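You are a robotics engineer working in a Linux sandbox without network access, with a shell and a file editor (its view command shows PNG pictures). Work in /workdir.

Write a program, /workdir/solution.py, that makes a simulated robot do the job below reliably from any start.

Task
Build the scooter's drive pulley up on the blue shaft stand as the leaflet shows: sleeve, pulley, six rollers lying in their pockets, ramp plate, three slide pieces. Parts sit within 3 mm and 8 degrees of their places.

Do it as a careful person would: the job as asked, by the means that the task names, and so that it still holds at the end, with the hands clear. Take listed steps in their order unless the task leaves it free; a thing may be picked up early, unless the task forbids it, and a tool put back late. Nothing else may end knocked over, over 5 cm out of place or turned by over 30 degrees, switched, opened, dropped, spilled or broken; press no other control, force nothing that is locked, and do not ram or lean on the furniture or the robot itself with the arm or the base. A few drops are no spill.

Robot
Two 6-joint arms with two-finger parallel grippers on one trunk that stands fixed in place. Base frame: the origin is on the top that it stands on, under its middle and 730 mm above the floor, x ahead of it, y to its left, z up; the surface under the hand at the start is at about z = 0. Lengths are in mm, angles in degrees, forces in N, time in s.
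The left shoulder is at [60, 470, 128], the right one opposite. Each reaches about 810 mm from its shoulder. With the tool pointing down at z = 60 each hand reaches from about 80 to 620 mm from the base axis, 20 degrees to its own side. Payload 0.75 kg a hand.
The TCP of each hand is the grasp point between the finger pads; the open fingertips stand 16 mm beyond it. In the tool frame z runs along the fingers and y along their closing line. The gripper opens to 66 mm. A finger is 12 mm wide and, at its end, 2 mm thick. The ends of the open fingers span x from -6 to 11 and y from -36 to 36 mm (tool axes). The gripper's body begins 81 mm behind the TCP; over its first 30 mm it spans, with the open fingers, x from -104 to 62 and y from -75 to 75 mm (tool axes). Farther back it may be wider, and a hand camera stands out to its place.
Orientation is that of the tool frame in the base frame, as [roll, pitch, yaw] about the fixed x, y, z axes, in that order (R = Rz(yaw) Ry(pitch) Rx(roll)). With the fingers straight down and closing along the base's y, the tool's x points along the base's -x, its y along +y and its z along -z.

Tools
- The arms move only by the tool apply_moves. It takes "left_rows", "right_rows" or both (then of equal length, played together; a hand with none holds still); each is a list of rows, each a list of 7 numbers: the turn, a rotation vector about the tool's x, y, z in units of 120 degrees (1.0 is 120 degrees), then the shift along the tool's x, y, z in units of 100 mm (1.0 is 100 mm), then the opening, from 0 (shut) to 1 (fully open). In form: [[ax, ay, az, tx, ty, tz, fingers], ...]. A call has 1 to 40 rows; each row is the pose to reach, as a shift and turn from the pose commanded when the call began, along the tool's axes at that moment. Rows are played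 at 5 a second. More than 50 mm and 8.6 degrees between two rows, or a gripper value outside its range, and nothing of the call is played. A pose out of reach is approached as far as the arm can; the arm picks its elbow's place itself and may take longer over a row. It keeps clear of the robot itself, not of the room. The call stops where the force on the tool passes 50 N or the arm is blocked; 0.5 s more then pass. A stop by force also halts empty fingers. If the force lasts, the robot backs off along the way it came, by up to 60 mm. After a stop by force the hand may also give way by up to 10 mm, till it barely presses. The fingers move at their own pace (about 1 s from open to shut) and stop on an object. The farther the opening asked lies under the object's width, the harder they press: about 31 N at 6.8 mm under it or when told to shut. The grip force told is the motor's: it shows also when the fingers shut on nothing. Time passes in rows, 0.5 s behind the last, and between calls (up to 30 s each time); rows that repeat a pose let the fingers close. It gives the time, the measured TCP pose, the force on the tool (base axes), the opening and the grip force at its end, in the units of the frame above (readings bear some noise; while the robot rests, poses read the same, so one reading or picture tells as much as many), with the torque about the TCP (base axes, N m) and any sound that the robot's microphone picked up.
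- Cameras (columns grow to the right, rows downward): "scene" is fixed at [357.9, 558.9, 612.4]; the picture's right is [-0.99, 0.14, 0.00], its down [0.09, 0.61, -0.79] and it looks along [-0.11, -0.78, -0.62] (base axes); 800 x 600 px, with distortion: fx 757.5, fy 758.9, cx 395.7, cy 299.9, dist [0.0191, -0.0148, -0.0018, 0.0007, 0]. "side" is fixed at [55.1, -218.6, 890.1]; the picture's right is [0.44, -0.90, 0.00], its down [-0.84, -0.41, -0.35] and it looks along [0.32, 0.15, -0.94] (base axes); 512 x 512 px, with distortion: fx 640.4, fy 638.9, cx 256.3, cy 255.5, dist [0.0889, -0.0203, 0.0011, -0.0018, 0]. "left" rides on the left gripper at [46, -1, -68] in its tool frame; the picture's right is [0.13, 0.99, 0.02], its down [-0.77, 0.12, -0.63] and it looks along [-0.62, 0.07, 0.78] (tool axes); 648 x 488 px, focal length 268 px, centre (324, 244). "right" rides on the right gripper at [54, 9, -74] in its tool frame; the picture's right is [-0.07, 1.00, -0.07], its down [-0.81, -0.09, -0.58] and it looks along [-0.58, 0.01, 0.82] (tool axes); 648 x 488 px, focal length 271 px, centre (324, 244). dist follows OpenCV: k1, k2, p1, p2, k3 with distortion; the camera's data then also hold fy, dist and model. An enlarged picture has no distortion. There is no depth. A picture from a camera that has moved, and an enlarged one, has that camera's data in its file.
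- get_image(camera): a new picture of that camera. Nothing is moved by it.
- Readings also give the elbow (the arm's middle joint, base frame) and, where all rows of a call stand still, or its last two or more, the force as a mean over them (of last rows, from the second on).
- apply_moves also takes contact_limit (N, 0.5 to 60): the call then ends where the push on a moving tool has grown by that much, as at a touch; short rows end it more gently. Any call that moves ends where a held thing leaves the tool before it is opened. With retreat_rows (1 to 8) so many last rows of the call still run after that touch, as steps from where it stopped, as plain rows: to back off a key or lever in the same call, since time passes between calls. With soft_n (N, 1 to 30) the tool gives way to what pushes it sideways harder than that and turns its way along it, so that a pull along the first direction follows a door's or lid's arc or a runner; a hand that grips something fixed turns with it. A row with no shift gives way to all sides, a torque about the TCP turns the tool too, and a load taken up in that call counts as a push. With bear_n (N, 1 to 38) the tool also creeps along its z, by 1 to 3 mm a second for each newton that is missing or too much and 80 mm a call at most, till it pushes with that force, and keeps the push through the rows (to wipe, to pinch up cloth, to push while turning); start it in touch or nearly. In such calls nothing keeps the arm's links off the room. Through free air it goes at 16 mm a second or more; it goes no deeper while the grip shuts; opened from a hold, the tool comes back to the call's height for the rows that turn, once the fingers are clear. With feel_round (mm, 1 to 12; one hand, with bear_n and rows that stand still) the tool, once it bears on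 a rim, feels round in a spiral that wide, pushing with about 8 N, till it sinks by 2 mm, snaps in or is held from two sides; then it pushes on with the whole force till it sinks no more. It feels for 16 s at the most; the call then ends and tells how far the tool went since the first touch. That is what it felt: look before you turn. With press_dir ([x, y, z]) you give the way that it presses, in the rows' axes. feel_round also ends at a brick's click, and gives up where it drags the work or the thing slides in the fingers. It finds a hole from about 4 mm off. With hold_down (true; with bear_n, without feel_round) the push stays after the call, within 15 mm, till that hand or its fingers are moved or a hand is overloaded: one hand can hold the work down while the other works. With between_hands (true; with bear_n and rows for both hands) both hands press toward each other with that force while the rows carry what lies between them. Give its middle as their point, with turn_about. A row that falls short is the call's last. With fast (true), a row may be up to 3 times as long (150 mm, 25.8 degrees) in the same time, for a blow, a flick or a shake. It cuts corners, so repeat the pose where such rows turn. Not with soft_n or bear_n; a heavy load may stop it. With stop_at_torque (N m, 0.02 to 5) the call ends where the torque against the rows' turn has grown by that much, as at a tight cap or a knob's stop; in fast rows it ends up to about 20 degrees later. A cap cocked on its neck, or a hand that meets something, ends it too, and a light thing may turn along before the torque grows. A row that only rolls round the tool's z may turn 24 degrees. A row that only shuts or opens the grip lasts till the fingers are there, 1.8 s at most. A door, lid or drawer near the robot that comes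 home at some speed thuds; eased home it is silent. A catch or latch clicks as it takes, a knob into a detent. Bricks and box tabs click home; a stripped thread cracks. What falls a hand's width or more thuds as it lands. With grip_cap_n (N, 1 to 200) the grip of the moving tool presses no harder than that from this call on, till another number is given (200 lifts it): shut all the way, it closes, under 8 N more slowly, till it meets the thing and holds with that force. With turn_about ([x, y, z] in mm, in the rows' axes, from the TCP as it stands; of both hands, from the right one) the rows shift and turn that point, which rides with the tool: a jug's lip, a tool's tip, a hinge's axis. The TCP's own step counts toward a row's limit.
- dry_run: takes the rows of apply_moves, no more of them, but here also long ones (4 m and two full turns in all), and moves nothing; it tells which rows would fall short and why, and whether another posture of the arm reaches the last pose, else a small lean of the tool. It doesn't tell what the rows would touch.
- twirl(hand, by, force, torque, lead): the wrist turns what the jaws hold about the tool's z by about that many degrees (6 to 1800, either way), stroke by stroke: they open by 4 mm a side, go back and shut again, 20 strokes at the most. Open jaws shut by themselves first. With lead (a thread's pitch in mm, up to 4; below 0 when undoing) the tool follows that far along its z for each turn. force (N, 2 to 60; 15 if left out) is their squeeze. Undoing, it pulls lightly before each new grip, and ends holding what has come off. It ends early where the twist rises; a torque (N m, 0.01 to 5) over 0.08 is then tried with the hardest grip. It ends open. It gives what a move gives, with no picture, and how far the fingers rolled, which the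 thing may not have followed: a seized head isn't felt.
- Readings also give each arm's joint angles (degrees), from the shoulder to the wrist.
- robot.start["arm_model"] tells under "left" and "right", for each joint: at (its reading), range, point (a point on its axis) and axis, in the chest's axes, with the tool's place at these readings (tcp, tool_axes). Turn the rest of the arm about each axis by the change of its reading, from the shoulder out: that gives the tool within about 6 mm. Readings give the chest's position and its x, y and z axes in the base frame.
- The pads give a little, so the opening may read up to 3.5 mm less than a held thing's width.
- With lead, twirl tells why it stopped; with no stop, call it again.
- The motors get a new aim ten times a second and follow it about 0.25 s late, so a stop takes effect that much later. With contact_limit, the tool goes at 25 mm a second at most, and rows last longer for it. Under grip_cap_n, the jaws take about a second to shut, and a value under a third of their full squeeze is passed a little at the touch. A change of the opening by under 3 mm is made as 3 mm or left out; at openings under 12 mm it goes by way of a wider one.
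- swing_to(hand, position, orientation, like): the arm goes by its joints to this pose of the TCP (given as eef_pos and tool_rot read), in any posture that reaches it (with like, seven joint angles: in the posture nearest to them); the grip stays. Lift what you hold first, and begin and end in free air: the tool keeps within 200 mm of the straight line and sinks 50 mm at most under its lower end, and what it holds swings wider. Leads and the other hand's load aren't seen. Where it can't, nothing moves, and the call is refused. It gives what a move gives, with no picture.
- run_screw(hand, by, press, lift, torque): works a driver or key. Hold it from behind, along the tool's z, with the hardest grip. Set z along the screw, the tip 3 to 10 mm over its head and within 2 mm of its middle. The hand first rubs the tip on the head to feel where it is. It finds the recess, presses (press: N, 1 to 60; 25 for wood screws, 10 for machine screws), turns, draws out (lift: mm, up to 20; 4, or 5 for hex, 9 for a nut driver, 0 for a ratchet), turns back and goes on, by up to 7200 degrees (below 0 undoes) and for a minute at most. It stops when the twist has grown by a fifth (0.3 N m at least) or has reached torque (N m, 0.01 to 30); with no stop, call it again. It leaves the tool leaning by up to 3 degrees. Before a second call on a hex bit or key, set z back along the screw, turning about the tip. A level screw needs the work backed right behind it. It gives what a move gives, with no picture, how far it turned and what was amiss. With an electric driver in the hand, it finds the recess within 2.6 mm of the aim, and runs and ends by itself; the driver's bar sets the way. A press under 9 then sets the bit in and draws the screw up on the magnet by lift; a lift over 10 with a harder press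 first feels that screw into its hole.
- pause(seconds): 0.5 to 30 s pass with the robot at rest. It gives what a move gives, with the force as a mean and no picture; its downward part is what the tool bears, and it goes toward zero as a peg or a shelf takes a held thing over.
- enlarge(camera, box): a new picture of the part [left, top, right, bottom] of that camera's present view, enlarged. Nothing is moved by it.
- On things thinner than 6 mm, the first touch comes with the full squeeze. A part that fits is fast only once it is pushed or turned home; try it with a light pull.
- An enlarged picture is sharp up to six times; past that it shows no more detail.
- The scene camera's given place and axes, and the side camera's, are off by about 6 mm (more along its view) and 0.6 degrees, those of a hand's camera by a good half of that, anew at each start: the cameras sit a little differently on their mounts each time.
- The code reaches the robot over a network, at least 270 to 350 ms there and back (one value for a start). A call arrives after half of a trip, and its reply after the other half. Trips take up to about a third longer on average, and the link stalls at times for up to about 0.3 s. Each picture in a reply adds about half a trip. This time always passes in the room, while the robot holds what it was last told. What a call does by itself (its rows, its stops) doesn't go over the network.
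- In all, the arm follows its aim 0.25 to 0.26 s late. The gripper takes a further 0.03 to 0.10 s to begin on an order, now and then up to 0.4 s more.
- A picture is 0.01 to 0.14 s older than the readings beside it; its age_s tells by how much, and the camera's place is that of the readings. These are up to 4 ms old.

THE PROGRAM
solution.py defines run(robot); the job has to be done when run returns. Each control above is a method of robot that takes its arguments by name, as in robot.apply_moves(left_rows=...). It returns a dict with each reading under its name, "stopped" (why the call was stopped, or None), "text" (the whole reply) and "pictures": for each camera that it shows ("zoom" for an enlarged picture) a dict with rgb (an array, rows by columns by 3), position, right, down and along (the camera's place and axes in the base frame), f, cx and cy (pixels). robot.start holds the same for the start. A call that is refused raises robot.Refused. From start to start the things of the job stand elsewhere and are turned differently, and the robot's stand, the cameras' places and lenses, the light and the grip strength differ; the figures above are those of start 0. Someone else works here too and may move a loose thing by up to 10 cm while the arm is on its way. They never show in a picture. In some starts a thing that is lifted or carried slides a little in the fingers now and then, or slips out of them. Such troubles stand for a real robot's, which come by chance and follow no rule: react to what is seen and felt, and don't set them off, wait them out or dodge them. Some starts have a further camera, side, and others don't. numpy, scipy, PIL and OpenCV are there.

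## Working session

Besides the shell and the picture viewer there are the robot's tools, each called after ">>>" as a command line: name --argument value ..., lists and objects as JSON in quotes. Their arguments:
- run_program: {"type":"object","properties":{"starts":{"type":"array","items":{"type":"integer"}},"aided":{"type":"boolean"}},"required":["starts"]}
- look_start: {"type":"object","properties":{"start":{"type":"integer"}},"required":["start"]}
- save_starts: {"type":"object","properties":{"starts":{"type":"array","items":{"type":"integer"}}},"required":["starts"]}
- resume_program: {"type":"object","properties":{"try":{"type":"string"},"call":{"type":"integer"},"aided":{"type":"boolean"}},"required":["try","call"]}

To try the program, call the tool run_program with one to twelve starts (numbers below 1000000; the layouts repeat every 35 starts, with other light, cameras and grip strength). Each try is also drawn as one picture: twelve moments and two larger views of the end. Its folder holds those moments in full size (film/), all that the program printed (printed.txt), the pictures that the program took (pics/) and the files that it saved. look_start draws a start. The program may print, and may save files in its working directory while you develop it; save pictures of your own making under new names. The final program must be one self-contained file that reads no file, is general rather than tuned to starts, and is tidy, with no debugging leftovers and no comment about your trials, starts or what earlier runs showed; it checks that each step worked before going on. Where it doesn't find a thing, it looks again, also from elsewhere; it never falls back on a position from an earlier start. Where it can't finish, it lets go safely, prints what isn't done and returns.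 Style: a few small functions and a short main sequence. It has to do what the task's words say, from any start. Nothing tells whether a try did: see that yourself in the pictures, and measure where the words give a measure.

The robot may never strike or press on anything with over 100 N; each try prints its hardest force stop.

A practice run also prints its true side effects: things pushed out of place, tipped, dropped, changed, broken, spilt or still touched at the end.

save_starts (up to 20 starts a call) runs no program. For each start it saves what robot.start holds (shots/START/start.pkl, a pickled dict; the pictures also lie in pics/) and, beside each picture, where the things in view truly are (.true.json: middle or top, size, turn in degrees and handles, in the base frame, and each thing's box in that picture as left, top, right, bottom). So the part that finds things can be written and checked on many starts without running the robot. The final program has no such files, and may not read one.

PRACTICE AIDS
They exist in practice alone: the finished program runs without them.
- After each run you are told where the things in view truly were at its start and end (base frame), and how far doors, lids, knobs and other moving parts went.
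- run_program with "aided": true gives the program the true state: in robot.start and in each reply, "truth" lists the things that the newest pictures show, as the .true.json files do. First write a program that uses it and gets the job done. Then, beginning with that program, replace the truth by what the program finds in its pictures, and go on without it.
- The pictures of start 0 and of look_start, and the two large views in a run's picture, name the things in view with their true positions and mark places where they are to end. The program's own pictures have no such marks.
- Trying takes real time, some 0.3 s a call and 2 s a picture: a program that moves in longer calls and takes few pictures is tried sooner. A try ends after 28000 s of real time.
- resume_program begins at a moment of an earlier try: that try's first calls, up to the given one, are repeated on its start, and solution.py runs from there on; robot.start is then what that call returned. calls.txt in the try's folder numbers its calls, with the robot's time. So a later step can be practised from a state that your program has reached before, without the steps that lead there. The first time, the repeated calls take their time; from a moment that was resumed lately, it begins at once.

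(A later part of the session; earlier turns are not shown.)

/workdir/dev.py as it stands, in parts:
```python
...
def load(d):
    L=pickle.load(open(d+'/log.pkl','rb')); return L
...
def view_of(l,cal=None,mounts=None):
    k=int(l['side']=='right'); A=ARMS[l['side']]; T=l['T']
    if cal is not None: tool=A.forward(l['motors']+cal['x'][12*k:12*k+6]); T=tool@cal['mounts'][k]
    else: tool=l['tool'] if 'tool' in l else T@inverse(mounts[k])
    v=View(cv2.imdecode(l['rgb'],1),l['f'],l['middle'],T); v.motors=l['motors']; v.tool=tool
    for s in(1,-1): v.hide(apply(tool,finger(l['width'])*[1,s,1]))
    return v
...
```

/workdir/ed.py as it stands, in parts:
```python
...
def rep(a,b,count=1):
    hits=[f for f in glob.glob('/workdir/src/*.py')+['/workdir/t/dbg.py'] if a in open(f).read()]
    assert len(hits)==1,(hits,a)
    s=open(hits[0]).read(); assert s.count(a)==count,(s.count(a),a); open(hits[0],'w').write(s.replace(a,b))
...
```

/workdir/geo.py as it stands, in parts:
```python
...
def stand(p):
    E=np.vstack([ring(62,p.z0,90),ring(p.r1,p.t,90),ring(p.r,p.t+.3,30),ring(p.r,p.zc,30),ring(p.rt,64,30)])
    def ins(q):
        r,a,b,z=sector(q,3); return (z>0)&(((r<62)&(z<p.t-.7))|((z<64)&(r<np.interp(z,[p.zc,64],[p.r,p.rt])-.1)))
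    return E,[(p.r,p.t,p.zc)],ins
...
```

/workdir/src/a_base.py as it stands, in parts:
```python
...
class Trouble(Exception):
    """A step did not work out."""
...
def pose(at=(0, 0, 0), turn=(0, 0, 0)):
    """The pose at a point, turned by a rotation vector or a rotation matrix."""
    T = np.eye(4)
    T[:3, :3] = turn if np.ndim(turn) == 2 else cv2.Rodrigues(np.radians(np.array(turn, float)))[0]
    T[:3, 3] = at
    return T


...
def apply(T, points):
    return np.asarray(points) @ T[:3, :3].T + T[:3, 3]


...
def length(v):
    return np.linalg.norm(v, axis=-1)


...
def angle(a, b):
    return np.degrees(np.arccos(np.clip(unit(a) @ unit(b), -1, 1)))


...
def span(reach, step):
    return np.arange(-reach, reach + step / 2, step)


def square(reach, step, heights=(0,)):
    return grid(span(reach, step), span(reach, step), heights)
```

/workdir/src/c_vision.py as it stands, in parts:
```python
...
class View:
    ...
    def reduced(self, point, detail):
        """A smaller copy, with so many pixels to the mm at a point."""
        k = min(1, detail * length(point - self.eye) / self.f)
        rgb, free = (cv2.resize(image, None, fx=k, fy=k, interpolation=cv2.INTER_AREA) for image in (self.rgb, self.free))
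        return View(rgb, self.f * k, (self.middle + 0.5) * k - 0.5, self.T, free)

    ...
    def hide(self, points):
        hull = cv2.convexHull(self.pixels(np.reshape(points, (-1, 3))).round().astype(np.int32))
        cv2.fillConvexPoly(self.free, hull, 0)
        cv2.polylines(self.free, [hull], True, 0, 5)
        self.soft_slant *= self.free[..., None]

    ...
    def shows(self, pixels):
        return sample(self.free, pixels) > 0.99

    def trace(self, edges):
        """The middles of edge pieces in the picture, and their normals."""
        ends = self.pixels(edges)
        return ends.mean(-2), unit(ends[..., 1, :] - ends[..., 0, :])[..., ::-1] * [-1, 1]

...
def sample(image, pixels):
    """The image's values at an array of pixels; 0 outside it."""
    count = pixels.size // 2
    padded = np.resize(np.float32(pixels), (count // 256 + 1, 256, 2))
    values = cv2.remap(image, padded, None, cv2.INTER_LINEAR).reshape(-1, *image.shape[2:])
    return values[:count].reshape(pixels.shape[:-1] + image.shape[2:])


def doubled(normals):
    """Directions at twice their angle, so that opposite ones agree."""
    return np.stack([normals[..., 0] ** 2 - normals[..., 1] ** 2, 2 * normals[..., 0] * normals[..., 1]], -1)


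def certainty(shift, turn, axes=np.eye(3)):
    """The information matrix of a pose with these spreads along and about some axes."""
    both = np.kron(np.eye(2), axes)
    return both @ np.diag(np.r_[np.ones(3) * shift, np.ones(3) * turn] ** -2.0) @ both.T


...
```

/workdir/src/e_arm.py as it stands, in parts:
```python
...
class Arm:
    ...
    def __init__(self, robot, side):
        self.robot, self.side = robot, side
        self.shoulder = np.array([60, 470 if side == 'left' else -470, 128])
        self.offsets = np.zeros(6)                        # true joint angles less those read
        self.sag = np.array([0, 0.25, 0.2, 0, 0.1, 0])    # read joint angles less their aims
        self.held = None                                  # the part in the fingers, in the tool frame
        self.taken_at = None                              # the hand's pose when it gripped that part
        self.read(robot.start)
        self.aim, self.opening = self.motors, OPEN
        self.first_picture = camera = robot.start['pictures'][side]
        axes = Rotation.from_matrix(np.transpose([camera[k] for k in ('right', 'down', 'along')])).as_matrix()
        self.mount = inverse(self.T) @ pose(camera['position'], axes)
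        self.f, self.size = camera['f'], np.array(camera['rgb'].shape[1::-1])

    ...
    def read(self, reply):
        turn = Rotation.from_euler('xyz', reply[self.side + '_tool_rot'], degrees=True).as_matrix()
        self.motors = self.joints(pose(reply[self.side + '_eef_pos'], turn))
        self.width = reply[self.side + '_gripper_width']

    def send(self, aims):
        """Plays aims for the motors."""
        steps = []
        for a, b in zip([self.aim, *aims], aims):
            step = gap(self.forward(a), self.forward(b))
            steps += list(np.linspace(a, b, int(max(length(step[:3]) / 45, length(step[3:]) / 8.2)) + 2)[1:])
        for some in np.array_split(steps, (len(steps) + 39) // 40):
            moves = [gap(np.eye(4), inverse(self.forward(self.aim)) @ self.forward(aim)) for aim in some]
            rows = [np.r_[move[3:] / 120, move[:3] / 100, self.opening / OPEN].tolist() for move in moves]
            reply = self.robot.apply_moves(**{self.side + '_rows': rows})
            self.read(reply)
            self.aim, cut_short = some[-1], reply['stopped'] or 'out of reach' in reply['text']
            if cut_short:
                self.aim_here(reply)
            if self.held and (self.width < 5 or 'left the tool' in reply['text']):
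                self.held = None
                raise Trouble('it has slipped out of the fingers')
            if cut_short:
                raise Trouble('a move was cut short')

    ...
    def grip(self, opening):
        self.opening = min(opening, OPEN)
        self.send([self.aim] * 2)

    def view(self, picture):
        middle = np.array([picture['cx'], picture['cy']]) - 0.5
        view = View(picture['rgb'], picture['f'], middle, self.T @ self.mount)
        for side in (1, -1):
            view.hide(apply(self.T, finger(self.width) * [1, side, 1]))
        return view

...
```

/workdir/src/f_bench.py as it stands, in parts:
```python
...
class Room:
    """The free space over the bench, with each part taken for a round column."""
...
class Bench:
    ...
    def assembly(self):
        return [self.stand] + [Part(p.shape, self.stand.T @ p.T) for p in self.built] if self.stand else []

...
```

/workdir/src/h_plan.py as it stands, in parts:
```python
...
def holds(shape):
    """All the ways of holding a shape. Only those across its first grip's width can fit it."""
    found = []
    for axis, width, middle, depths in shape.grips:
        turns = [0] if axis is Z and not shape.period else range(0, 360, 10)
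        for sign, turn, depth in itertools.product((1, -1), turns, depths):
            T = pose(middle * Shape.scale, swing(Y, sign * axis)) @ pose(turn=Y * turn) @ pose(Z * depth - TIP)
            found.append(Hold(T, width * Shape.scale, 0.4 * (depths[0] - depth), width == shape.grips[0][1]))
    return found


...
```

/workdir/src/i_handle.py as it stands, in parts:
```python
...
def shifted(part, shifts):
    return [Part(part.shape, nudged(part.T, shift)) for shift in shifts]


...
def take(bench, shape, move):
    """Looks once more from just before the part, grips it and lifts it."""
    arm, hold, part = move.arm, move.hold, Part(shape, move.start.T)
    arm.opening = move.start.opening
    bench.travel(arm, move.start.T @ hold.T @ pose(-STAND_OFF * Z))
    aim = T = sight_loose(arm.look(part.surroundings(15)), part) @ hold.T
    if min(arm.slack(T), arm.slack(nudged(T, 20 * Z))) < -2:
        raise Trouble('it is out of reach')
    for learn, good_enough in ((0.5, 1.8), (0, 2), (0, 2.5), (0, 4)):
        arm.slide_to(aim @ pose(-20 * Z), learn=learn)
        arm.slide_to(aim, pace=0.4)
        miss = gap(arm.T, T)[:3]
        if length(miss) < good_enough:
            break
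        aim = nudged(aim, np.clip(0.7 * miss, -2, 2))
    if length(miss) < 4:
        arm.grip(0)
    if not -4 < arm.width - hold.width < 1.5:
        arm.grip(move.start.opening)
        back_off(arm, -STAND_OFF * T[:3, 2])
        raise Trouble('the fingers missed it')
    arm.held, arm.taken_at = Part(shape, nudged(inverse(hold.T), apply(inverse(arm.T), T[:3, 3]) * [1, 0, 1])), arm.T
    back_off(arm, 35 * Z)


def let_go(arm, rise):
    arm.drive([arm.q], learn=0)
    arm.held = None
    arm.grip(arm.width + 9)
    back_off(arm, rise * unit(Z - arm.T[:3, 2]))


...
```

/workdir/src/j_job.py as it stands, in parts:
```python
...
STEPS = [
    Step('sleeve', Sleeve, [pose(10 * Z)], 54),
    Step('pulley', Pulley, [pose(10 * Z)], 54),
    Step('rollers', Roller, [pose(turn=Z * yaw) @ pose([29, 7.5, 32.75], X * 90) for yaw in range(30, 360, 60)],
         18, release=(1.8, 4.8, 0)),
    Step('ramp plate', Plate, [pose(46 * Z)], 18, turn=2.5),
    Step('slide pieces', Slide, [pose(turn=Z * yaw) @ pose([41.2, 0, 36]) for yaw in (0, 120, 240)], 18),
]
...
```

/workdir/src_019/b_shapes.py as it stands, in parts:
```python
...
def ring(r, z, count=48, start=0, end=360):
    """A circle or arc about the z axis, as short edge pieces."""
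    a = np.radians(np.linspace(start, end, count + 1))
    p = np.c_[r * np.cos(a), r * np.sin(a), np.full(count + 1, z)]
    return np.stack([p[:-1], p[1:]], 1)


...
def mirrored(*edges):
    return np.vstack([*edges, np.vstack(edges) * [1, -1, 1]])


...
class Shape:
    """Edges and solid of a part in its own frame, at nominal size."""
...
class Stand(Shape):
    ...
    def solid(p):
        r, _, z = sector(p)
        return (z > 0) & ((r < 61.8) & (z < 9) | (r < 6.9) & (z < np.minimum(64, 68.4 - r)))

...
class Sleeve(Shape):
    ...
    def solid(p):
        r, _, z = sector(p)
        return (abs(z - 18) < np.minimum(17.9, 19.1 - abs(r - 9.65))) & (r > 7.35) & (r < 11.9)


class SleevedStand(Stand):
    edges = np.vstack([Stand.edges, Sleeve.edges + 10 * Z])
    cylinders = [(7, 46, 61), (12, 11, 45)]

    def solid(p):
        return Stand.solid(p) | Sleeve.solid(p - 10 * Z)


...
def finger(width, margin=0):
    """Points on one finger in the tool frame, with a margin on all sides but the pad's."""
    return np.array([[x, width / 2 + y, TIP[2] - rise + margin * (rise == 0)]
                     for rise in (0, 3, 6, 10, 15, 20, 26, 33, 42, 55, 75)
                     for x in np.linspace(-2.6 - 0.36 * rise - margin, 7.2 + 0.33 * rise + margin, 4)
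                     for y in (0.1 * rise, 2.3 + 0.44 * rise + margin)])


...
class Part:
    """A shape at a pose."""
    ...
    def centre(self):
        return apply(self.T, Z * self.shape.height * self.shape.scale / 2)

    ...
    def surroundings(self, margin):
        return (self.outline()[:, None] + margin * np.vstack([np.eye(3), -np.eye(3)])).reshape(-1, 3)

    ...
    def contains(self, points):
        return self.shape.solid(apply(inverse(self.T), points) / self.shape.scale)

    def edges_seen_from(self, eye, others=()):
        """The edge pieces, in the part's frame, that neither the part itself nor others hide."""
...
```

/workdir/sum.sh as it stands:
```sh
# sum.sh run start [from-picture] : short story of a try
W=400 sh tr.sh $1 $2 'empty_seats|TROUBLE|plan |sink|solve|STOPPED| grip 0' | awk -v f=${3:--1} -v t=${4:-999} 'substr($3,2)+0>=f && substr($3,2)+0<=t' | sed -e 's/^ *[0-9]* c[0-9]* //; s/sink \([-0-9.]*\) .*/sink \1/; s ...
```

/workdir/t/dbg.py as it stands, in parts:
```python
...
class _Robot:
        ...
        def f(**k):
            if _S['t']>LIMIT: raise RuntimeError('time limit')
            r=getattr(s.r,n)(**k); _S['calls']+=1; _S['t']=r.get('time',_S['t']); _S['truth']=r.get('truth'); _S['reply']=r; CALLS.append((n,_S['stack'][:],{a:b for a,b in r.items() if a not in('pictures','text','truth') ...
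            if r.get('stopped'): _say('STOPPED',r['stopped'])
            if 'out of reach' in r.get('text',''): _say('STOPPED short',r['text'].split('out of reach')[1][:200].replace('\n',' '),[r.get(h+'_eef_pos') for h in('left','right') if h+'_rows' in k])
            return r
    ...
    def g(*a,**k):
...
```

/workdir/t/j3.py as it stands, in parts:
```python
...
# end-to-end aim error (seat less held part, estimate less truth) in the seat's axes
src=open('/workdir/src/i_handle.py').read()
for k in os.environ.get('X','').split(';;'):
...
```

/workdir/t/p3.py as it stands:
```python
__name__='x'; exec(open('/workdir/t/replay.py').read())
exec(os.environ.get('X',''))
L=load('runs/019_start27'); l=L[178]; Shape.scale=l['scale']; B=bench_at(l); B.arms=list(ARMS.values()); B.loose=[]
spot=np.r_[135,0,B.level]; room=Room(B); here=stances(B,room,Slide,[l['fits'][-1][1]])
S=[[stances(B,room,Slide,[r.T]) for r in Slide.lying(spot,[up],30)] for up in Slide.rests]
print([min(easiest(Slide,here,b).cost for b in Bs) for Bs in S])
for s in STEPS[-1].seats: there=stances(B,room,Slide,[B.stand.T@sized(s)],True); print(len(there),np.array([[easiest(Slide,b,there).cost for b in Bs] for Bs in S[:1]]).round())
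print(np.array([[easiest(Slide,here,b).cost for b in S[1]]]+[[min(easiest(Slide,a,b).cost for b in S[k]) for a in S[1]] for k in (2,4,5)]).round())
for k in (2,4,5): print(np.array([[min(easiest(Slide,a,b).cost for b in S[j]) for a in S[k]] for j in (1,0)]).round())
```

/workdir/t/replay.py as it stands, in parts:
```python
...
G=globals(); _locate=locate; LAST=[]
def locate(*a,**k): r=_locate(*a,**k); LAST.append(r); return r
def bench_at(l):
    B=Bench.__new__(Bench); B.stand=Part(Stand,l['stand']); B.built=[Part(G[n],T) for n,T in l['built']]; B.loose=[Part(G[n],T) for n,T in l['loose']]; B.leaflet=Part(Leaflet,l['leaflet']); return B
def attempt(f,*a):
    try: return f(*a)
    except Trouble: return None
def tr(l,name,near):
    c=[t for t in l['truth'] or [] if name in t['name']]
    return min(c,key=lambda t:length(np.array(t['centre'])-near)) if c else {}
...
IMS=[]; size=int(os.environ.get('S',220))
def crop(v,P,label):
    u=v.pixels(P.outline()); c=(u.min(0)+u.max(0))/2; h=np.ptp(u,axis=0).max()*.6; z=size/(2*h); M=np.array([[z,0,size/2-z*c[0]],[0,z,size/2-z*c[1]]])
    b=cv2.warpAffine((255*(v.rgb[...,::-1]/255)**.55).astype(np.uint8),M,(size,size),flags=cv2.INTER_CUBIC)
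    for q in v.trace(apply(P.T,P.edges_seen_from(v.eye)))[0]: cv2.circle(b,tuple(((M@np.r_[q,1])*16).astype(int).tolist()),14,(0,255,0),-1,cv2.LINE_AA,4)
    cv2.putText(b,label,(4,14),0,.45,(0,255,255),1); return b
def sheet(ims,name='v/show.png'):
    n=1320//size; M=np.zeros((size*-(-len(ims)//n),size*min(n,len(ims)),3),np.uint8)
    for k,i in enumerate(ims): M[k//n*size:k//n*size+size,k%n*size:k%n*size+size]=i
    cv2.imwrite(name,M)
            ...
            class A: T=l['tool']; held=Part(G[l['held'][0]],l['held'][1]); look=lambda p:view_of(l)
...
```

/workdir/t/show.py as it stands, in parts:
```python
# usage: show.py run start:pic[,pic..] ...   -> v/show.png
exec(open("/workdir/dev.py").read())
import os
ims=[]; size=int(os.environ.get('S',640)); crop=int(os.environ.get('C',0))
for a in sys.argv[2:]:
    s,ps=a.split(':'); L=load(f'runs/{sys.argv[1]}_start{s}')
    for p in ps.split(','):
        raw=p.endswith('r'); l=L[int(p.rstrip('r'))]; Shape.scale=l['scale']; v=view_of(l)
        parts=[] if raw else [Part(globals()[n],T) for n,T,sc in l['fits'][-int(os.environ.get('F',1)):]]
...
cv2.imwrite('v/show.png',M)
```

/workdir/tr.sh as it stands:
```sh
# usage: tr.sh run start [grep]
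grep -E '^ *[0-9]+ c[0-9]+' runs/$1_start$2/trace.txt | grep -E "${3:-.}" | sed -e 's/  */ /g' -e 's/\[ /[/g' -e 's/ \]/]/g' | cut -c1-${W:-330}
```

```bash
cd /workdir && cp -r src src_020; cat > t/fin.py <<'E'
# final state from the aided logs: worst shift / turn per kind
import pickle,glob,sys,numpy as np
for rd in sorted(glob.glob('/workdir/runs/%s_start*'%sys.argv[1])):
    L=pickle.load(open(rd+'/log.pkl','rb')); T=[t for l in L[-2:] for t in l['truth']]; g=lambda n:[t for t in T if n in t['name']]
    P=g('drive')[0]; k=g('stand')[0]['size'][0]/124; o=[]
    for n,r,z,first,per in (('roller',28.4,0,30,60),('ramp',0,20,0,120),('slide',41,15.3,0,120),('sleeve',0,-4,0,1)):
        e=[]
        for t in g(n):
            v=np.array(t['centre'])-P['centre']; A=np.radians(P['yaw']+first+np.arange(0,360,per)); d=np.linalg.norm(v-k*np.c_[r*np.cos(A),r*np.sin(A),z+0*A],axis=1).min()
            e.append((d,abs((t['yaw']-P['yaw']-first+per/2)%per-per/2),min(t['tilt']%90,-t['tilt']%90)))
        o.append(n+' %.1f/%.0f/%.0f'%tuple(np.max(e,0)) if e else n+' -')
    print(rd[14:],*o)
E
python3 t/fin.py 020; for s in 25 33 42 31; do echo "== $s"; sh sum.sh 020 $s | sed 's/.*\]; p2/p2/'; done; sh sum.sh 020 27 120; cat runs/020_*/trace.txt | awk '/empty_seats/{k=$5} / sink /{n[k]++; if($5>=3)b[k]++} END{for(k in n)print k,n[k],b[k]}'
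```

```text
020_start25 roller 1.7/4/0 ramp 0.6/1/0 slide 0.7/1/0 sleeve 0.1/0/0
020_start27 roller 2.0/6/0 ramp 1.5/0/0 slide 1.5/1/0 sleeve 0.3/0/0
020_start28 roller 1.3/5/0 ramp 0.2/0/0 slide 1.5/1/0 sleeve 1.0/0/0
020_start29 roller 1.2/3/0 ramp 1.1/1/0 slide 1.1/1/0 sleeve 0.1/0/0
020_start30 roller 1.4/2/0 ramp 1.0/1/0 slide 0.9/1/0 sleeve 0.3/0/0
020_start31 roller 2.1/5/0 ramp 0.6/0/0 slide 1.1/0/0 sleeve 1.0/0/0
020_start32 roller 2.2/2/0 ramp 1.0/1/0 slide 1.5/1/0 sleeve 1.0/0/0
020_start33 roller 1.8/1/0 ramp 1.0/1/0 slide 1.0/0/0 sleeve 0.2/0/0
020_start34 roller 1.7/1/0 ramp 1.2/0/0 slide 0.6/0/0 sleeve 0.1/0/0
020_start40 roller 2.3/2/0 ramp 1.1/0/0 slide 1.2/1/0 sleeve 0.1/0/0
020_start41 roller 1.6/3/0 ramp 0.1/0/0 slide 0.9/0/0 sleeve 0.2/0/0
020_start42 roller 1.9/3/0 ramp 1.0/0/0 slide 1.3/0/0 sleeve 0.3/0/0
== 25
p22 sleeve 1; p24 rT c0 w23 10,10; p25 g22.4; p28 sink -0.8; p30 sleeve 0; p32 pulley 1; lT c0 w36 1,0; p33 g35.6; STOPPED stopped in row 8 (left hand): the held thing left the tool; the commanded pose is now the measured one; !slide_to of the fingers; p35 pulley 1; p43 lT c0 w36 0,0; p44 g35.6; p46 !sight_assembly r where it was; !fit_in r where it was; p48 pulley 1; lT c0 w36 0,0; p49 g35.6; p52 sink 0.5; p54 pulley 0; p56 ro 6; p58 lT c1 w15 3,0; p59 g13.4; p62 sink -0.8; p64 ro 5; p66 lT c1 w15 4,0; p67 g13.6; p70 sink -1.7; p72 ro 4; p74 rT c1 w15 2,0; p75 g13.6; p78 sink 0.5; p80 ro 3; p82 rT c1 w15 4,0; p83 g13.4; p86 sink 0.3; p88 ro 2; p90 rT c1 w15 4,0; p91 g13.6; p94 sink -0.2; p96 ro 1; p98 rT c1 w15 3,0; p99 g13.4; p102 sink 0.0; p104 ro 0; p106 ramp plate 1; rT c0 w29 1,0; p107 g27.4; p111 sink 0.8; p113 ramp plate 0; p115 sl 3; p117 lT c2 w19 10,10; p118 g18.6; p121 sink 0.5; p123 sl 2; p125 rT c1 w19 3,0; p126 g18.9; p129 sink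 0.2; p131 sl 1; p133 rT c1 w19 1,0; p134 g18.6; p137 sink 0.9; p139 sl 0;
== 33
p22 sleeve 1; p24 lT c0 w23 1,0; p25 !take r where it was; p27 sleeve 1; p37 lT c0 w23 1,0; p38 g21.6; p41 sink 0.9; p43 sleeve 0; p45 pulley 1; lT c0 w36 0,0; p46 g34.9; p50 sink 0.8; p52 pulley 0; p54 ro 6; p56 lT c1 w14 3,0; p57 g13.3; p60 sink 0.5; p62 ro 5; p64 lT c1 w14 3,0; p65 !take gers missed it; p67 ro 5; p69 rT c3 w14 1,30; p70 g13.3; p73 sink 1.3; p75 ro 4; p77 rT c2 w14 7,0; p78 g13.0; p81 sink -0.4; p83 ro 3; p85 lT c1 w14 2,0; p86 g13.3; p89 sink 0.6; p91 ro 2; p93 rF c5 w19 3,0; p94 g17.6; p96 lT c1 w14 2,0; p97 g13.3; p100 sink 0.5; p102 ro 1; p112 lT c1 w14 13,0; p113 !take gers missed it; p115 ro 1; p128 lT c1 w14 2,0; p129 g13.3; p132 sink -0.5; p134 ro 0; p136 ramp plate 1; rT c1 w29 10,10; p137 g27.0; p141 sink 0.7; p143 ramp plate 0; p145 sl 3; p147 lT c1 w19 1,0; p148 g18.4; p151 sink 2.1; p153 sl 2; p155 rT c1 w19 12,10; p156 g18.4; p159 sink 10.9; p162 sink 1.0; p164 sl 1; p166 lT c1 w19 1,0; p167 g18.4; p170 sink -0.3; p172 sl 0;
== 42
p23 sleeve 1; p25 !inspect r where it was; p27 sleeve 1; p36 lT c0 w22 1,0; p37 g21.1; p40 STOPPED stopped in row 5 (left hand): the held thing left the tool; the commanded pose is now the measured one; !slide_to of the fingers; STOPPED stopped in row 8 (left hand): the held thing left the tool; the commanded pose is now the measured one; !slide_to was cut short; p42 sleeve 0; p44 pulley 1; lT c0 w35 1,0; p45 g34.2; p48 sink 1.3; p50 pulley 0; p52 ro 6; p54 lT c1 w14 3,0; p55 g12.9; p58 sink 1.7; p60 ro 5; p62 rT c1 w14 6,0; p63 g12.9; p66 sink 0.2; p68 ro 4; p70 rT c1 w14 4,0; p71 g13.0; p74 sink -2.6; p76 ro 3; p78 rT c1 w14 2,0; p79 g12.9; p82 sink -1.8; p84 ro 2; p86 rT c2 w14 3,0; p87 g13.1; p90 sink -1.5; p92 ro 1; p94 rT c4 w14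 3,30; p95 g13.0; p98 sink -0.1; p100 ro 0; p102 ramp plate 1; rT c1 w28 1,0; p103 g0.0; !take gers missed it; p105 ramp plate 1; p114 lT c1 w28 1,0; p115 g26.5; p119 sink -0.5; p121 ramp plate 0; p123 sl 3; p125 lT c1 w19 10,10; p126 g17.9; p129 sink -0.3; p131 sl 2; p133 lT c1 w19 11,10; p134 g17.9; p137 sink -0.1; p139 sl 1; p141 lT c1 w19 9,10; p142 g17.9; p145 sink -1.3; p147 sl 0;
== 31
p22 sleeve 1; p24 lT c0 w23 0,0; p25 g22.4; p28 sink -0.6; p30 sleeve 0; p32 pulley 1; lT c0 w36 1,0; p33 g35.3; p36 sink 1.3; p38 pulley 0; p40 ro 6; p41 !inspect r where it was; p43 ro 6; p45 rT c1 w15 3,0; p46 g13.7; p49 sink -1.7; p51 ro 5; p53 rT c1 w15 4,0; p54 g14.1; p57 sink 0.9; p59 ro 4; p61 rT c1 w15 2,0; p62 g13.7; p65 sink -0.9; p67 ro 3; p69 rT c1 w15 3,0; p70 g14.1; p73 sink -1.5; p75 ro 2; p77 rT c1 w15 3,0; p78 g13.7; p81 !sight_held in the fingers; p83 ro 2; p85 rT c1 w15 3,0; p86 g13.7; p89 sink -0.6; p91 ro 1; p100 rT c1 w15 0,0; p101 g13.3; p104 sink -0.9; p108 ro 0; p110 ramp plate 1; rT c0 w29 0,0; p111 g27.4; p115 sink -0.9; p117 ramp plate 0; p119 sl 3; p121 lT c1 w19 1,0; p122 g18.6; p125 sink -0.5; p127 sl 2; p129 rT c1 w19 2,0; p130 g18.6; p133 sink 1.5; p135 sl 1; p137 lT c1 w19 10,10; p138 g18.6; p141 sink 1.4; p143 sl 0;
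 p120 sl 2; p122 lT c1 w19 10,10; p123 g17.7; p126 sink 0.2; p128 sl 1; p130 lF c17 w14 21,3; p131 !take r where it was; p133 sl 1; p144 !inspect r where it was; p146 sl 1; p157 lF c37 w14 19,20; p158 g13.2; p160 rF c33 w19 41,50; p161 g17.7; p163 lF c21 w21 8,10; p164 g20.7; p166 lF c24 w19 2,0; p167 g17.7; p169 lF c32 w19 2,0; p170 g17.7; p172 sl 1; p174 lF c16 w19 1,0; p175 g17.7; p177 rF c14 w19 39,50; p178 g17.7; p180 lT c1 w19 3,0; p181 g17.7; p184 sink 0.7; p186 sl 0;
ramp 13 1
rollers 72 
pulley 12 
slide 38 2
sleeve 11 
```

```bash
cd /workdir && W=150 sh tr.sh 020 33 ' p(65|113) '; W=170 sh tr.sh 020 42 ' p(39|40) '; W=150 sh tr.sh 020 25 ' p(45|46) ';  W=150 sh tr.sh 020 31 ' p81 ' | head -3; W=150 sh tr.sh 020 27 ' p(131|144) '; S=440 N=3 python3 t/show.py 020 33:65,113 25:46 31:81 27:131,144
```

```text
 717 c187 p65 locate Roller [388.4 18.5 22.5] yaw -83.3 tilt 92.3 score 0.88 moved [0.4 -0.3 0.] 
 721 c188 p65 slide_to [-1.9 -0.5 -4.1 0.2 0.5 0.1] 
 723 c189 p65 slide_to [0.4 -1.1 5.2 -0. -0.2 0.2] 
 724 c190 p65 slide_to [-0.5 -1.3 -1.8 0.1 0.1 0.2] 
 727 c191 p65 slide_to [-0. -1.8 4.9 -0.1 -0. 0.1] 
 728 c192 p65 slide_to [0.5 -1.8 -0.9 0.1 -0.2 0.1] 
 730 c193 p65 slide_to [1.2 -2.1 8.3 -0.2 -0.4 0.1] 
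 732 c194 p65 slide_to [0.9 -1.2 -0.4 0.1 0.1 0.3] 
 734 c195 p65 slide_to [1.8 -0.1 1.7 -0.1 -0.3 0.2] 
 736 c196 p65 grip 26.3 -> 26.6 
 738 c197 p65 TROUBLE take the fingers missed it
1384 c367 p113 locate Roller [386.8 18.7 23.] yaw -83.5 tilt 93.6 score 0.85 moved [-1.2 -0.2 0.1] 
1387 c368 p113 slide_to [-1.8 0.7 1.3 -0.1 -0. -0.3] 
1389 c369 p113 slide_to [2.8 1.8 3.2 -0.1 -0.5 0.] 
1391 c370 p113 slide_to [3.3 -0.4 -1. -0.1 -0.2 0.2] 
1393 c371 p113 slide_to [3.6 -1. 4.9 -0.7 -0.4 0.3] 
1394 c372 p113 slide_to [1.8 1.3 -2.2 -0.1 0.1 0.2] 
1396 c373 p113 slide_to [5.4 -0.6 9.4 -0.9 -1.3 0.2] 
1398 c374 p113 slide_to [0.8 -0.8 1.4 -0.3 0.1 0.4] 
1400 c375 p113 slide_to [6.6 -1.5 11.1 -1.2 -1.6 -0.1] 
1401 c376 p113 grip 26.3 -> 25.6 
1404 c377 p113 TROUBLE take the fingers missed it
 490 c103 p39 locate Stand [296.5 38.3 38.3] yaw 168.0 tilt 0.2 score 0.71 moved [0.6 -0.2 3.1] 
 490 c103 p39 locate Stand [296.6 38.2 38.3] yaw 149.4 tilt 0.4 score 0.69 moved [0. -0.1 0.] 
 490 c104 p40 locate Sleeve [299.5 55.6 99.8] yaw 62.3 tilt 178.8 score 0.73 moved [-0.3 0.4 -0.3] 
 490 c104 p40 locate Sleeve [299.5 55.6 99.8] yaw 64.7 tilt 178.7 score 0.73 moved [-0.3 0.4 -0.3] 
 490 c104 p40 in hand [-0.3 0.4 0.3] [-0. -0.6 0.]
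 497 c106 p40 arrive [2.1 0.5 0.5 -0. 0.1 -0.2] 
 500 c107 p40 arrive [0. -0.3 -0.5 -0.1 0. -0.] 
 505 c110 p40 STOPPED stopped in row 5 (left hand): the held thing left the tool; the commanded pose is now the measured one
 506 c111 p40 TROUBLE slide_to it has slipped out of the fingers
 508 c112 p40 STOPPED stopped in row 8 (left hand): the held thing left the tool; the commanded pose is now the measured one
 509 c113 p40 TROUBLE slide_to a move was cut short
 589 c146 p46 locate SleevedStand [247. 16.9 40.5] yaw -64.3 tilt 0.1 score 0.45 moved [-0.3 1.7 2.9] 
 589 c146 p46 locate SleevedStand [247. 16.7 40.4] yaw -51.6 tilt 0.2 score 0.46 moved [0. -0.1 -0.1] 
 589 c146 p46 TROUBLE sight_assembly the stand is no longer where it was
 589 c146 p46 TROUBLE fit_in the stand is no longer where it was
 606 c150 p46 slide_to [-0.5 0.2 -1. 0.2 0.1 0.] 
 608 c151 p46 slide_to [-0.4 -0.2 6.2 -0.1 0. 0.] 
 611 c153 p46 grip 44.6 -> 44.7 
 863 c254 p81 locate Roller [226.3 -23. 92.3] yaw -179.9 tilt 89.6 score 0.37 moved [-0.3 -2.5 -0.1] 
 863 c254 p81 locate Roller [226.3 -23.2 92.4] yaw -179.8 tilt 89.6 score 0.38 moved [-0.3 -2.7 0.] 
 863 c254 p81 TROUBLE sight_held it sits askew in the fingers
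1549 c434 p131 locate Slide [478.5 92.4 3.7] yaw 117.6 tilt 59.0 score 0.40 moved [1.1 -0.5 -0.] 
1549 c434 p131 TROUBLE take it is no longer where it was
1740 c469 p144 locate Slide [479.7 93.4 -1.7] yaw 118.8 tilt 82.4 score 0.32 moved [4.8 -1.2 -7.6] (5s)
1740 c469 p144 locate Slide [479.4 94.3 6.2] yaw 120.3 tilt 90.9 score 0.33 moved [-0.3 0.9 4.2] (10s)
1740 c469 p144 locate Slide [478.4 94.8 4.5] yaw 122.5 tilt 105.4 score 0.34 moved [-1. 0.5 -1.7] 
1740 c469 p144 locate Slide [478.7 94.5 7.1] yaw 122.9 tilt 113.5 score 0.39 moved [0.3 -0.4 2.6] 
1740 c469 p144 locate Slide [478.6 95.1 7.7] yaw 123.5 tilt 111.0 score 0.35 moved [-0.1 0.6 0.6] 
1740 c469 p144 TROUBLE inspect it is no longer where it was
```

View /workdir/v/show.png

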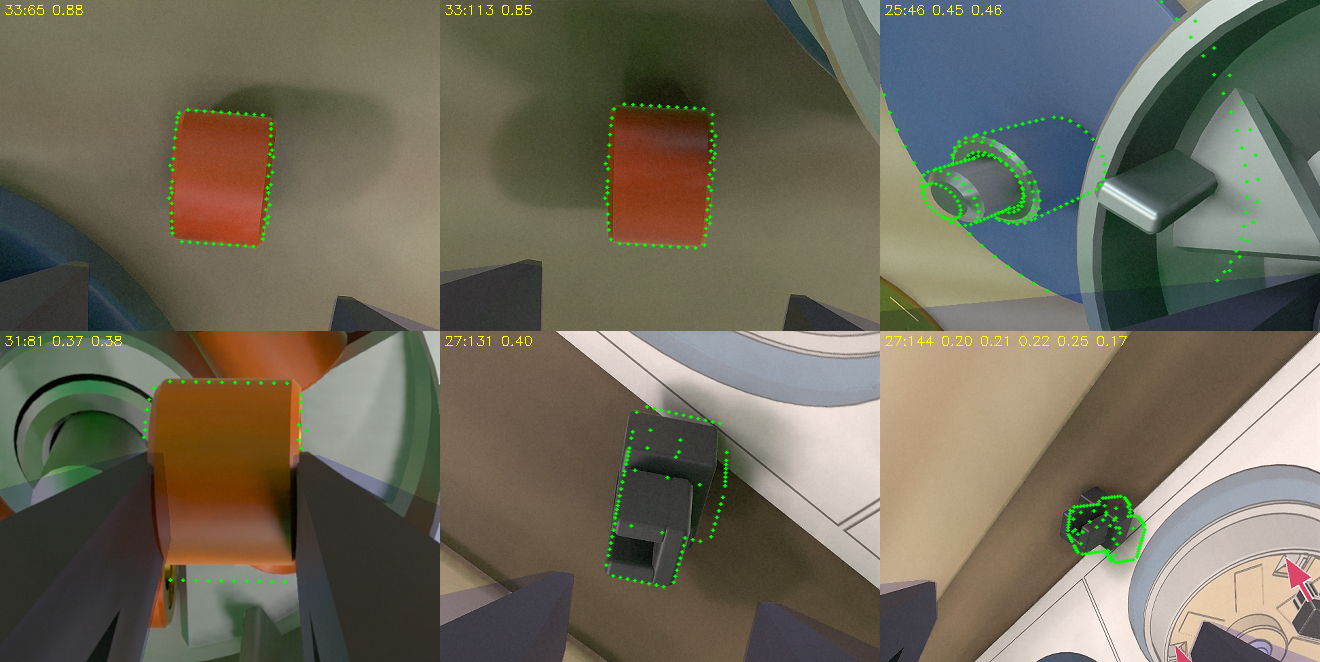

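```bash
cd /workdir && cat > t/k1.py <<'E'
__name__='x'; exec(open('/workdir/t/replay.py').read())
L=load('runs/020_start33'); C=pickle.load(open('runs/020_start33/calls.pkl','rb'))
for i in (65,113,129):
    l=L[i]; Shape.scale=l['scale']; B=bench_at(l); P=Part(Roller,l['fits'][-1][1]); t=tr(l,'roller',P.centre)
    print(i,'stand',B.stand.centre,tr(l,'stand',0).get('centre'),'roller',P.centre,t['centre'],'after',[tr(x,'roller',P.centre)['centre'] for x in L[i+1:i+3]])
    T=l['tool']@pose(48*Z); print('  tool',T[:3,3],T[:3,0],T[:3,1],T[:3,2],l['width'])
    R=Room(B); R.parts=[p for p in R.parts]
    for m in (0,1.2,3,5,7): print('  ',m,[p.shape.__name__ for p in B.assembly() if p.contains(apply(T,mirrored(finger(l['width'],m)))).any()],end='')
    F=apply(T,mirrored(finger(l['width']))); r=length((F-B.stand.centre)[:,:2]); print('\n  ',[(round(z-B.level),round(x)) for x,z in sorted(zip(r,F[:,2]),key=lambda a:a[0])[:14]])
for c in (188,189,190,191,192,193,194,195,369,371,373,375): print(c,C[c-1][2]['left_force'],end=' ')
E
python3 t/k1.py; W=150 sh tr.sh 020 33 ' p(64) '
```

```text
65 stand [316.96  68.77  41.62] [317.0, 70.0, 35.0] roller [388.42  18.46  22.55] [388.0, 21.0, 14.0] after [[388.0, 21.0, 14.0], [388.0, 21.0, 14.0]]
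  tool [386.75  17.48  37.45] [ 1.    0.06 -0.02] [ 0.05 -1.   -0.04] [-0.02  0.04 -1.  ] 26.6
   0 []   1.2 []   3 []   5 []   7 ['Pulley']
   [(87, 40), (67, 48), (86, 53), (53, 54), (44, 59), (66, 59), (87, 60), (37, 62), (53, 63), (66, 63), (31, 65), (44, 66), (53, 66), (26, 67)]
113 stand [317.5   67.66  42.58] [317.0, 70.0, 35.0] roller [386.85  18.68  22.98] [388.0, 21.0, 14.0] after [[388.0, 21.0, 14.0], [388.0, 21.0, 14.0]]
  tool [387.34  20.01  34.33] [-0.98 -0.03 -0.21] [-0.04  1.    0.08] [ 0.2   0.09 -0.98] 25.9
   0 []   1.2 ['Pulley']   3 []   5 ['Pulley']   7 ['Pulley']
   [(76, 25), (57, 38), (74, 42), (81, 45), (45, 46), (56, 49), (37, 52), (61, 52), (44, 55), (30, 56), (78, 56), (48, 58), (36, 59), (24, 60)]
129 stand [316.98  69.59  40.58] [317.0, 70.0, 35.0] roller [388.04  18.35  22.36] [388.0, 21.0, 14.0] after [[388.0, 23.0, 48.0], [323.0, 44.0, 37.0]]
  tool [386.8   17.24  35.83] [1.   0.07 0.01] [ 0.07 -1.   -0.04] [ 0.01  0.04 -1.  ] 25.9
   0 []   1.2 []   3 []   5 []   7 ['Pulley']
   [(86, 38), (65, 47), (85, 53), (52, 54), (86, 57), (43, 59), (65, 59), (36, 62), (66, 62), (52, 63), (30, 65), (52, 66), (43, 66), (25, 68)]
188 [5.9, -8.5, -0.1] 189 [3.9, -5.9, 0.0] 190 [1.8, -2.6, -1.7] 191 [3.7, -5.4, 0.3] 192 [1.6, -1.6, -1.8] 193 [2.4, -3.3, 1.1] 194 [2.4, -4.4, -2.0] 195 [4.4, -7.6, 1.1] 369 [-2.1, 3.3, 3.2] 371 [0.5, -1.0, 3.5] 373 [3.4, -3.1, 7.1] 375 [2.9, -3.4, 8.3]  711 c185 p64 locate Roller [387.9 18.7 22.4] yaw -86.9 tilt 92.5 score 0.75 moved [-0.2 1.1 4.5] 
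 711 c185 p64 locate Roller [388. 18.7 22.5] yaw -86.6 tilt 92.6 score 0.76 moved [0.1 0. 0.1] 
 711 c185 p64 plan left final=True cost 1.2=0.2+1.0 w 14 open 26 lean 3,0 
```

```bash
cd /workdir && cat > t/k2.py <<'E'
__name__='x'; exec(open('/workdir/t/replay.py').read())
# per-edge-group agreement of the sleeved stand in aiming views
R=collections.defaultdict(list); S=[]
for rd in sorted(glob.glob('runs/019_*')+glob.glob('runs/020_*')):
    L=load(rd); o=[]
    for i,l in enumerate(L):
        if not l['fits'] or not l['tag'].endswith('fit_in') or l['held'][0]!='Pulley': continue
        Shape.scale=l['scale']; v=view_of(l); v.hide(apply(l['tool'],Part(Pulley,l['held'][1]).surroundings(2))); P=Part(SleevedStand,l['fits'][-1][1]); o.append('%d:%.2f'%(i,l['fits'][-1][2]))
        v=v.reduced(P.centre,3); e=P.edges_seen_from(v.eye); sp,n=v.trace(apply(P.T,e)); a=(sample(v.slant,sp)*doubled(n)).sum(1); ok=v.shows(sp); e=e/Shape.scale
        key=[(round(length(x[0,:2]),1),round(x[0,2],1) if abs(x[0,2]-x[1,2])<.01 else -1) for x in e]
        for k in set(key):
            m=np.array([q==k for q in key])&ok
            if m.any(): R[k].append((a[m].mean(),m.sum()))
    print(rd[5:].replace('_start',':'),*o,end=' | ')
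print()
for k in sorted(R): x=np.array(R[k]); print(tuple(map(float,k)),np.percentile(x[:,0],[10,50]),np.median(x[:,1]))
E
python3 t/k2.py
```

```text
019:14 33:0.55 34:0.52 | 019:15 36:0.58 37:0.74 | 019:17 34:0.51 35:0.71 | 019:18 36:0.60 | 019:19 36:0.52 37:0.58 | 019:20 36:0.57 37:0.64 | 019:21 34:0.52 35:0.61 | 019:22 35:0.68 36:0.54 | 019:23 33:0.62 34:0.58 | 019:24 36:0.54 | 019:26 34:0.62 35:0.56 | 019:27 47:0.67 48:0.56 | 020:25 46:0.46 51:0.52 | 020:27 48:0.63 49:0.62 | 020:28 35:0.67 36:0.64 | 020:29 34:0.75 35:0.61 | 020:30 34:0.63 35:0.58 | 020:31 35:0.51 | 020:32 36:0.59 37:0.63 | 020:33 48:0.58 49:0.57 | 020:34 36:0.63 37:0.59 | 020:40 35:0.58 | 020:41 35:0.58 36:0.77 | 020:42 47:0.52 | 
(4.5, 64.0) [-0.01  0.48] 24.0
(7.0, -1.0) [0.34 0.57] 20.0
(7.0, 61.5) [-0.06  0.15] 24.0
(7.3, 45.0) [0.32 0.64] 16.0
(8.3, 46.0) [0.3  0.75] 19.0
(11.0, 46.0) [0.26 0.6 ] 21.0
(12.0, -1.0) [0.34 0.69] 14.5
(12.0, 11.0) [0.34 0.58] 7.0
(12.0, 45.0) [0.34 0.84] 22.0
(61.0, 9.7) [0.12 0.81] 20.0
(62.0, 0.5) [0.24 0.75] 2.0
```

```bash
cd /workdir && cat > t/k3.py <<'E'
__name__='x'; exec(open('/workdir/t/replay.py').read())
rs,zs=np.arange(3,13.1,.25),np.arange(40,68,.25); A=[]
class NoTop(SleevedStand): edges=SleevedStand.edges[SleevedStand.edges[:,0,2]<50]
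for rd in sorted(glob.glob('runs/019_*')+glob.glob('runs/020_*')):
    L=load(rd)
    for i,l in enumerate(L):
        if not l['fits'] or not l['tag'].endswith('fit_in') or l['held'][0]!='Pulley': continue
        Shape.scale=l['scale']; v=view_of(l); v.hide(apply(l['tool'],Part(Pulley,l['held'][1]).surroundings(2))); P=Part(NoTop,l['fits'][-1][1])
        P=locate([v],shifted(P,np.outer(span(4,2),Z)),square(3,.5),certainty([4,4,3],1),keep=10)
        if len(IMS)<12:
            class Top(SleevedStand): edges=SleevedStand.edges[SleevedStand.edges[:,0,2]>40]
            Q=Part(Top,P.T); Q.outline=lambda:apply(P.T,Top.edges.mean(1)*Shape.scale); IMS.append(crop(v,Q,'%.2f'%P.score))
        v=v.reduced(P.centre,4); a=np.zeros((len(zs),len(rs)))
        for j,r in enumerate(rs):
            sp,n=v.trace(apply(P.T,(ring(r,0,24)+zs[:,None,None,None]*Z)*Shape.scale)); a[:,j]=(sample(v.slant,sp)*doubled(n)).sum(2).mean(1)
        A.append(a)
a=np.mean(A,0); from scipy.ndimage import maximum_filter as mf
for z,r in zip(*np.where((a==mf(a,5))&(a>.25))): print(rs[r],zs[z],a[z,r].round(2))
sheet(IMS)
E
python3 t/k3.py
```

```text
12.0 44.75 0.64
8.25 46.0 0.53
10.75 46.0 0.54
10.5 48.5 0.27
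9.75 49.25 0.28
7.0 59.25 0.58
4.5 62.25 0.53
```

View /workdir/v/show.png

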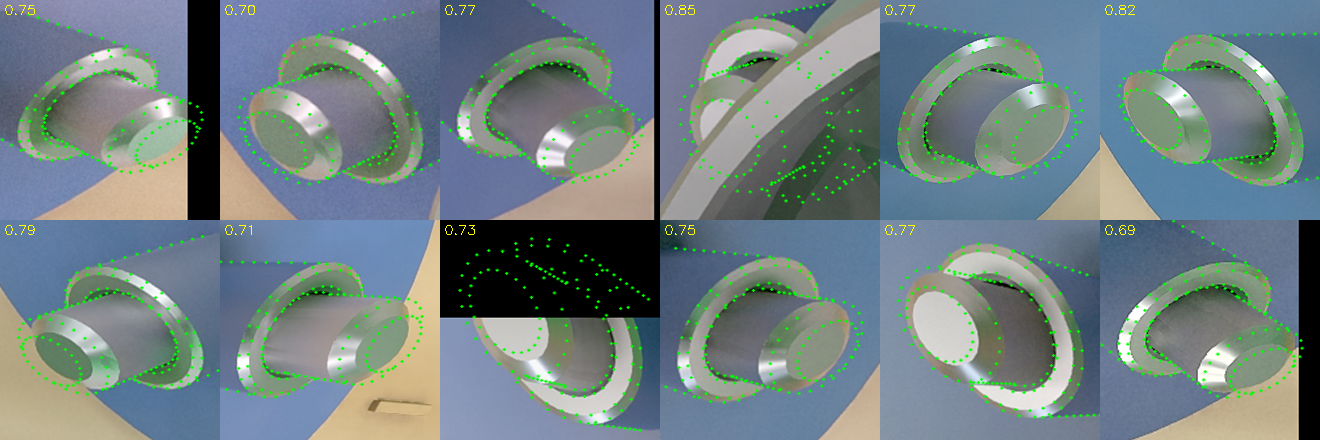

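```bash
cd /workdir && cat > /tmp/e.py <<'E'
from ed import *
rep("""Sleeve.edges + 10 * Z])
    cylinders = [(7, 46, 61), (12, 11, 45)]""","""Sleeve.edges + 12 * Z])
    cylinders = [(7, 48, 61), (12, 13, 47)]""")
rep("Sleeve.solid(p - 10 * Z)","Sleeve.solid(p - 12 * Z)")
rep("[pose(10 * Z)], 54)","[pose(12 * Z)], 53)",2)
rep("[29, 7.5, 32.75]","[29, 7.5, 34.75]")
rep("[pose(46 * Z)], 18","[pose(48 * Z)], 17")
rep("[41.2, 0, 36]","[41.2, 0, 38]")
rep("for rise in (0, 3, 6, 10, 15, 20, 26, 33, 42, 55, 75)","for rise in (*range(0, 58, 3), 75)")
rep("((0.5, 1.8), (0, 2), (0, 2.5), (0, 4))","((0.5, 1.8), (0, 2.4), (0, 3), (0, 4))")
rep("""            self.read(reply)
            self.aim, cut_short""","""            held_width = self.width
            self.read(reply)
            self.aim, cut_short""")
rep("""                self.held = None
                raise Trouble('it has slipped""","""                self.release(held_width)
                raise Trouble('it has slipped""")
rep("""    def view(self, picture):""","""    def release(self, width):
        self.held = None
        self.grip(width + 9)

    def view(self, picture):""")
rep("""    arm.held = None
    arm.grip(arm.width + 9)
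""","""    arm.release(arm.width)
""")
rep("else range(0, 360, 10)","else range(0, 360, 5 if shape is Slide else 10)")
E
python3 -c "exec(open('/tmp/e.py').read())"; export OMP_NUM_THREADS=1 OPENBLAS_NUM_THREADS=1; (python3 t/p3.py | tail -8;  python3 t/p2.py 020:27:157 020:27:163 020:27:166 020:27:169 020:33:112) > /tmp/a1 & cat > t/f1.py <<'E'
__name__='x'; exec(open('/workdir/t/replay.py').read())
src=open('/workdir/src/i_handle.py').read()
for k in os.environ.get('X','').split(';;'):
    if '=>' in k: a,b=k.split('=>'); assert a in src; src=src.replace(a,b); exec(src)
for r,ps in (('017',[152]),('019',[157,178,190,203,216]),('020',[130,144,157])):
  L=load(f'runs/{r}_start27')
  for i in ps:
    l=L[i]; Shape.scale=l['scale']; B=bench_at(l); LAST.clear()
    V=[view_of(L[i-1]),view_of(l)]; it=iter(V); part=min(B.loose,key=lambda p:length(p.centre-[478,93,0]))
    class A: look=lambda *a:next(it); shoulder=0
    _h=G.setdefault('_h0',how_it_lies); sp=[]
    def how_it_lies(v,s,spot,o): sp.append(spot); return _h(v,s,spot,o)
    B.arms=[A]; B.visit=lambda *a,**k:A; t0=time.time(); attempt(inspect,B,part)
    print(r,i,sp[0].round(),*['%s %.0f %.2f;'%(f.centre.round(),angle(f.T[:3,2],Z),f.score) for f in LAST[:2]+LAST[-1:]],'%.0fs'%(time.time()-t0),flush=True)
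E
python3 t/f1.py; wait; cat /tmp/a1
```

```text
017 152 [476.  93.  -3.] [479.  94.   4.] 86 0.34; [477.  93.   8.] 153 0.38; [477.  92.   5.] 141 0.77; 15s
019 157 [477.  93.  -4.] [480.  94.  -7.] 89 0.48; [478.  93.   6.] 154 0.51; [478.  93.   3.] 140 0.70; 15s
019 178 [477.  94.  -7.] [480.  93.  -7.] 92 0.44; [478.  93.   7.] 156 0.46; [478.  93.   3.] 141 0.69; 16s
019 190 [477.  93.  -6.] [480.  94.  -7.] 87 0.43; [479.  93.   6.] 154 0.41; [478.  93.   3.] 143 0.72; 16s
019 203 [482.  96.  -5.] [478.  93.  -1.] 78 0.35; [482.  97.  -2.] 29 0.39; [484.  96.  -8.] 27 0.46; 16s
019 216 [483.  96.  -5.] [481.  95.  -1.] 179 0.36; [478.  94.   6.] 151 0.40; [479.  93.   2.] 141 0.74; 16s
020 130 [479.  94.  -5.] [479.  93.  -6.] 83 0.47; [478.  91.   1.] 62 0.46; [477.  93.   4.] 59 0.51; 15s
020 144 [475.  95.  -5.] [480.  93.  -2.] 82 0.32; [479.  94.   6.] 91 0.33; [479.  95.   8.] 111 0.35; 16s
020 157 [474.  93.  -5.] [481.  96.  -2.] 82 0.35; [477.  94.   6.] 149 0.39; [478.  93.   3.] 141 0.77; 16s
 [inf 12. inf inf inf inf inf inf inf inf inf inf]
 [inf inf inf inf inf inf inf 12. inf inf inf inf]]
[[inf inf inf inf  9. 12. inf inf inf inf inf inf]
 [inf inf inf inf inf inf inf inf inf inf  7.  7.]]
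[[inf inf inf inf inf inf inf 12. inf inf inf inf]
 [ 7.  6.  6. inf inf inf inf inf inf inf inf inf]]
[[inf 12. inf inf inf inf inf inf inf inf inf inf]
 [inf inf inf inf inf inf  7.  6.  6. inf inf inf]]
020:27:157 up in part [ 0.03  0.64 -0.77] leaflet 2.3559083311331412
16 left final=False cost 35.9=3.6+0.9 w 14 open 26 lean 30,10 [ 0.  0. -1.] 10s
51 right final=False cost 31.5=4.2+4.8 w 19 open 31 lean 40,50 [-1.  0.  0.] 10s
91 left final=False cost 18.5=1.5+0.0 w 19 open 31 lean 5,5 [-1.  0.  0.] 11s
97 right final=True cost 9.0=2.8+6.1 w 19 open 31 lean 35,55 [0. 0. 1.] 1s
020:27:163 up in part [-1.   -0.02 -0.04] leaflet 312.9132482855887
85 left final=False cost 13.0=0.0+0.0 w 19 open 31 lean 3,5 [-1.  0.  0.] 11s
97 right final=True cost 9.0=2.8+6.1 w 19 open 31 lean 35,55 [0. 0. 1.] 3s
020:27:166 up in part [-1.   -0.    0.02] leaflet 313.87083679830016
85 left final=True cost 10.9=4.1+6.8 w 19 open 31 lean 34,55 [0. 0. 1.] 3s
020:27:169 up in part [-1.    0.    0.01] leaflet 312.61162154306334
86 left final=True cost 11.0=4.2+6.8 w 19 open 31 lean 34,55 [0. 0. 1.] 3s
020:33:112 up in part [ 1.    0.03 -0.03] leaflet 116.80376947713516
129 left final=True cost 10.3=0.3+10.0 w 14 open 26 lean 2,0 [ 0. -1.  0.] 2s
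```

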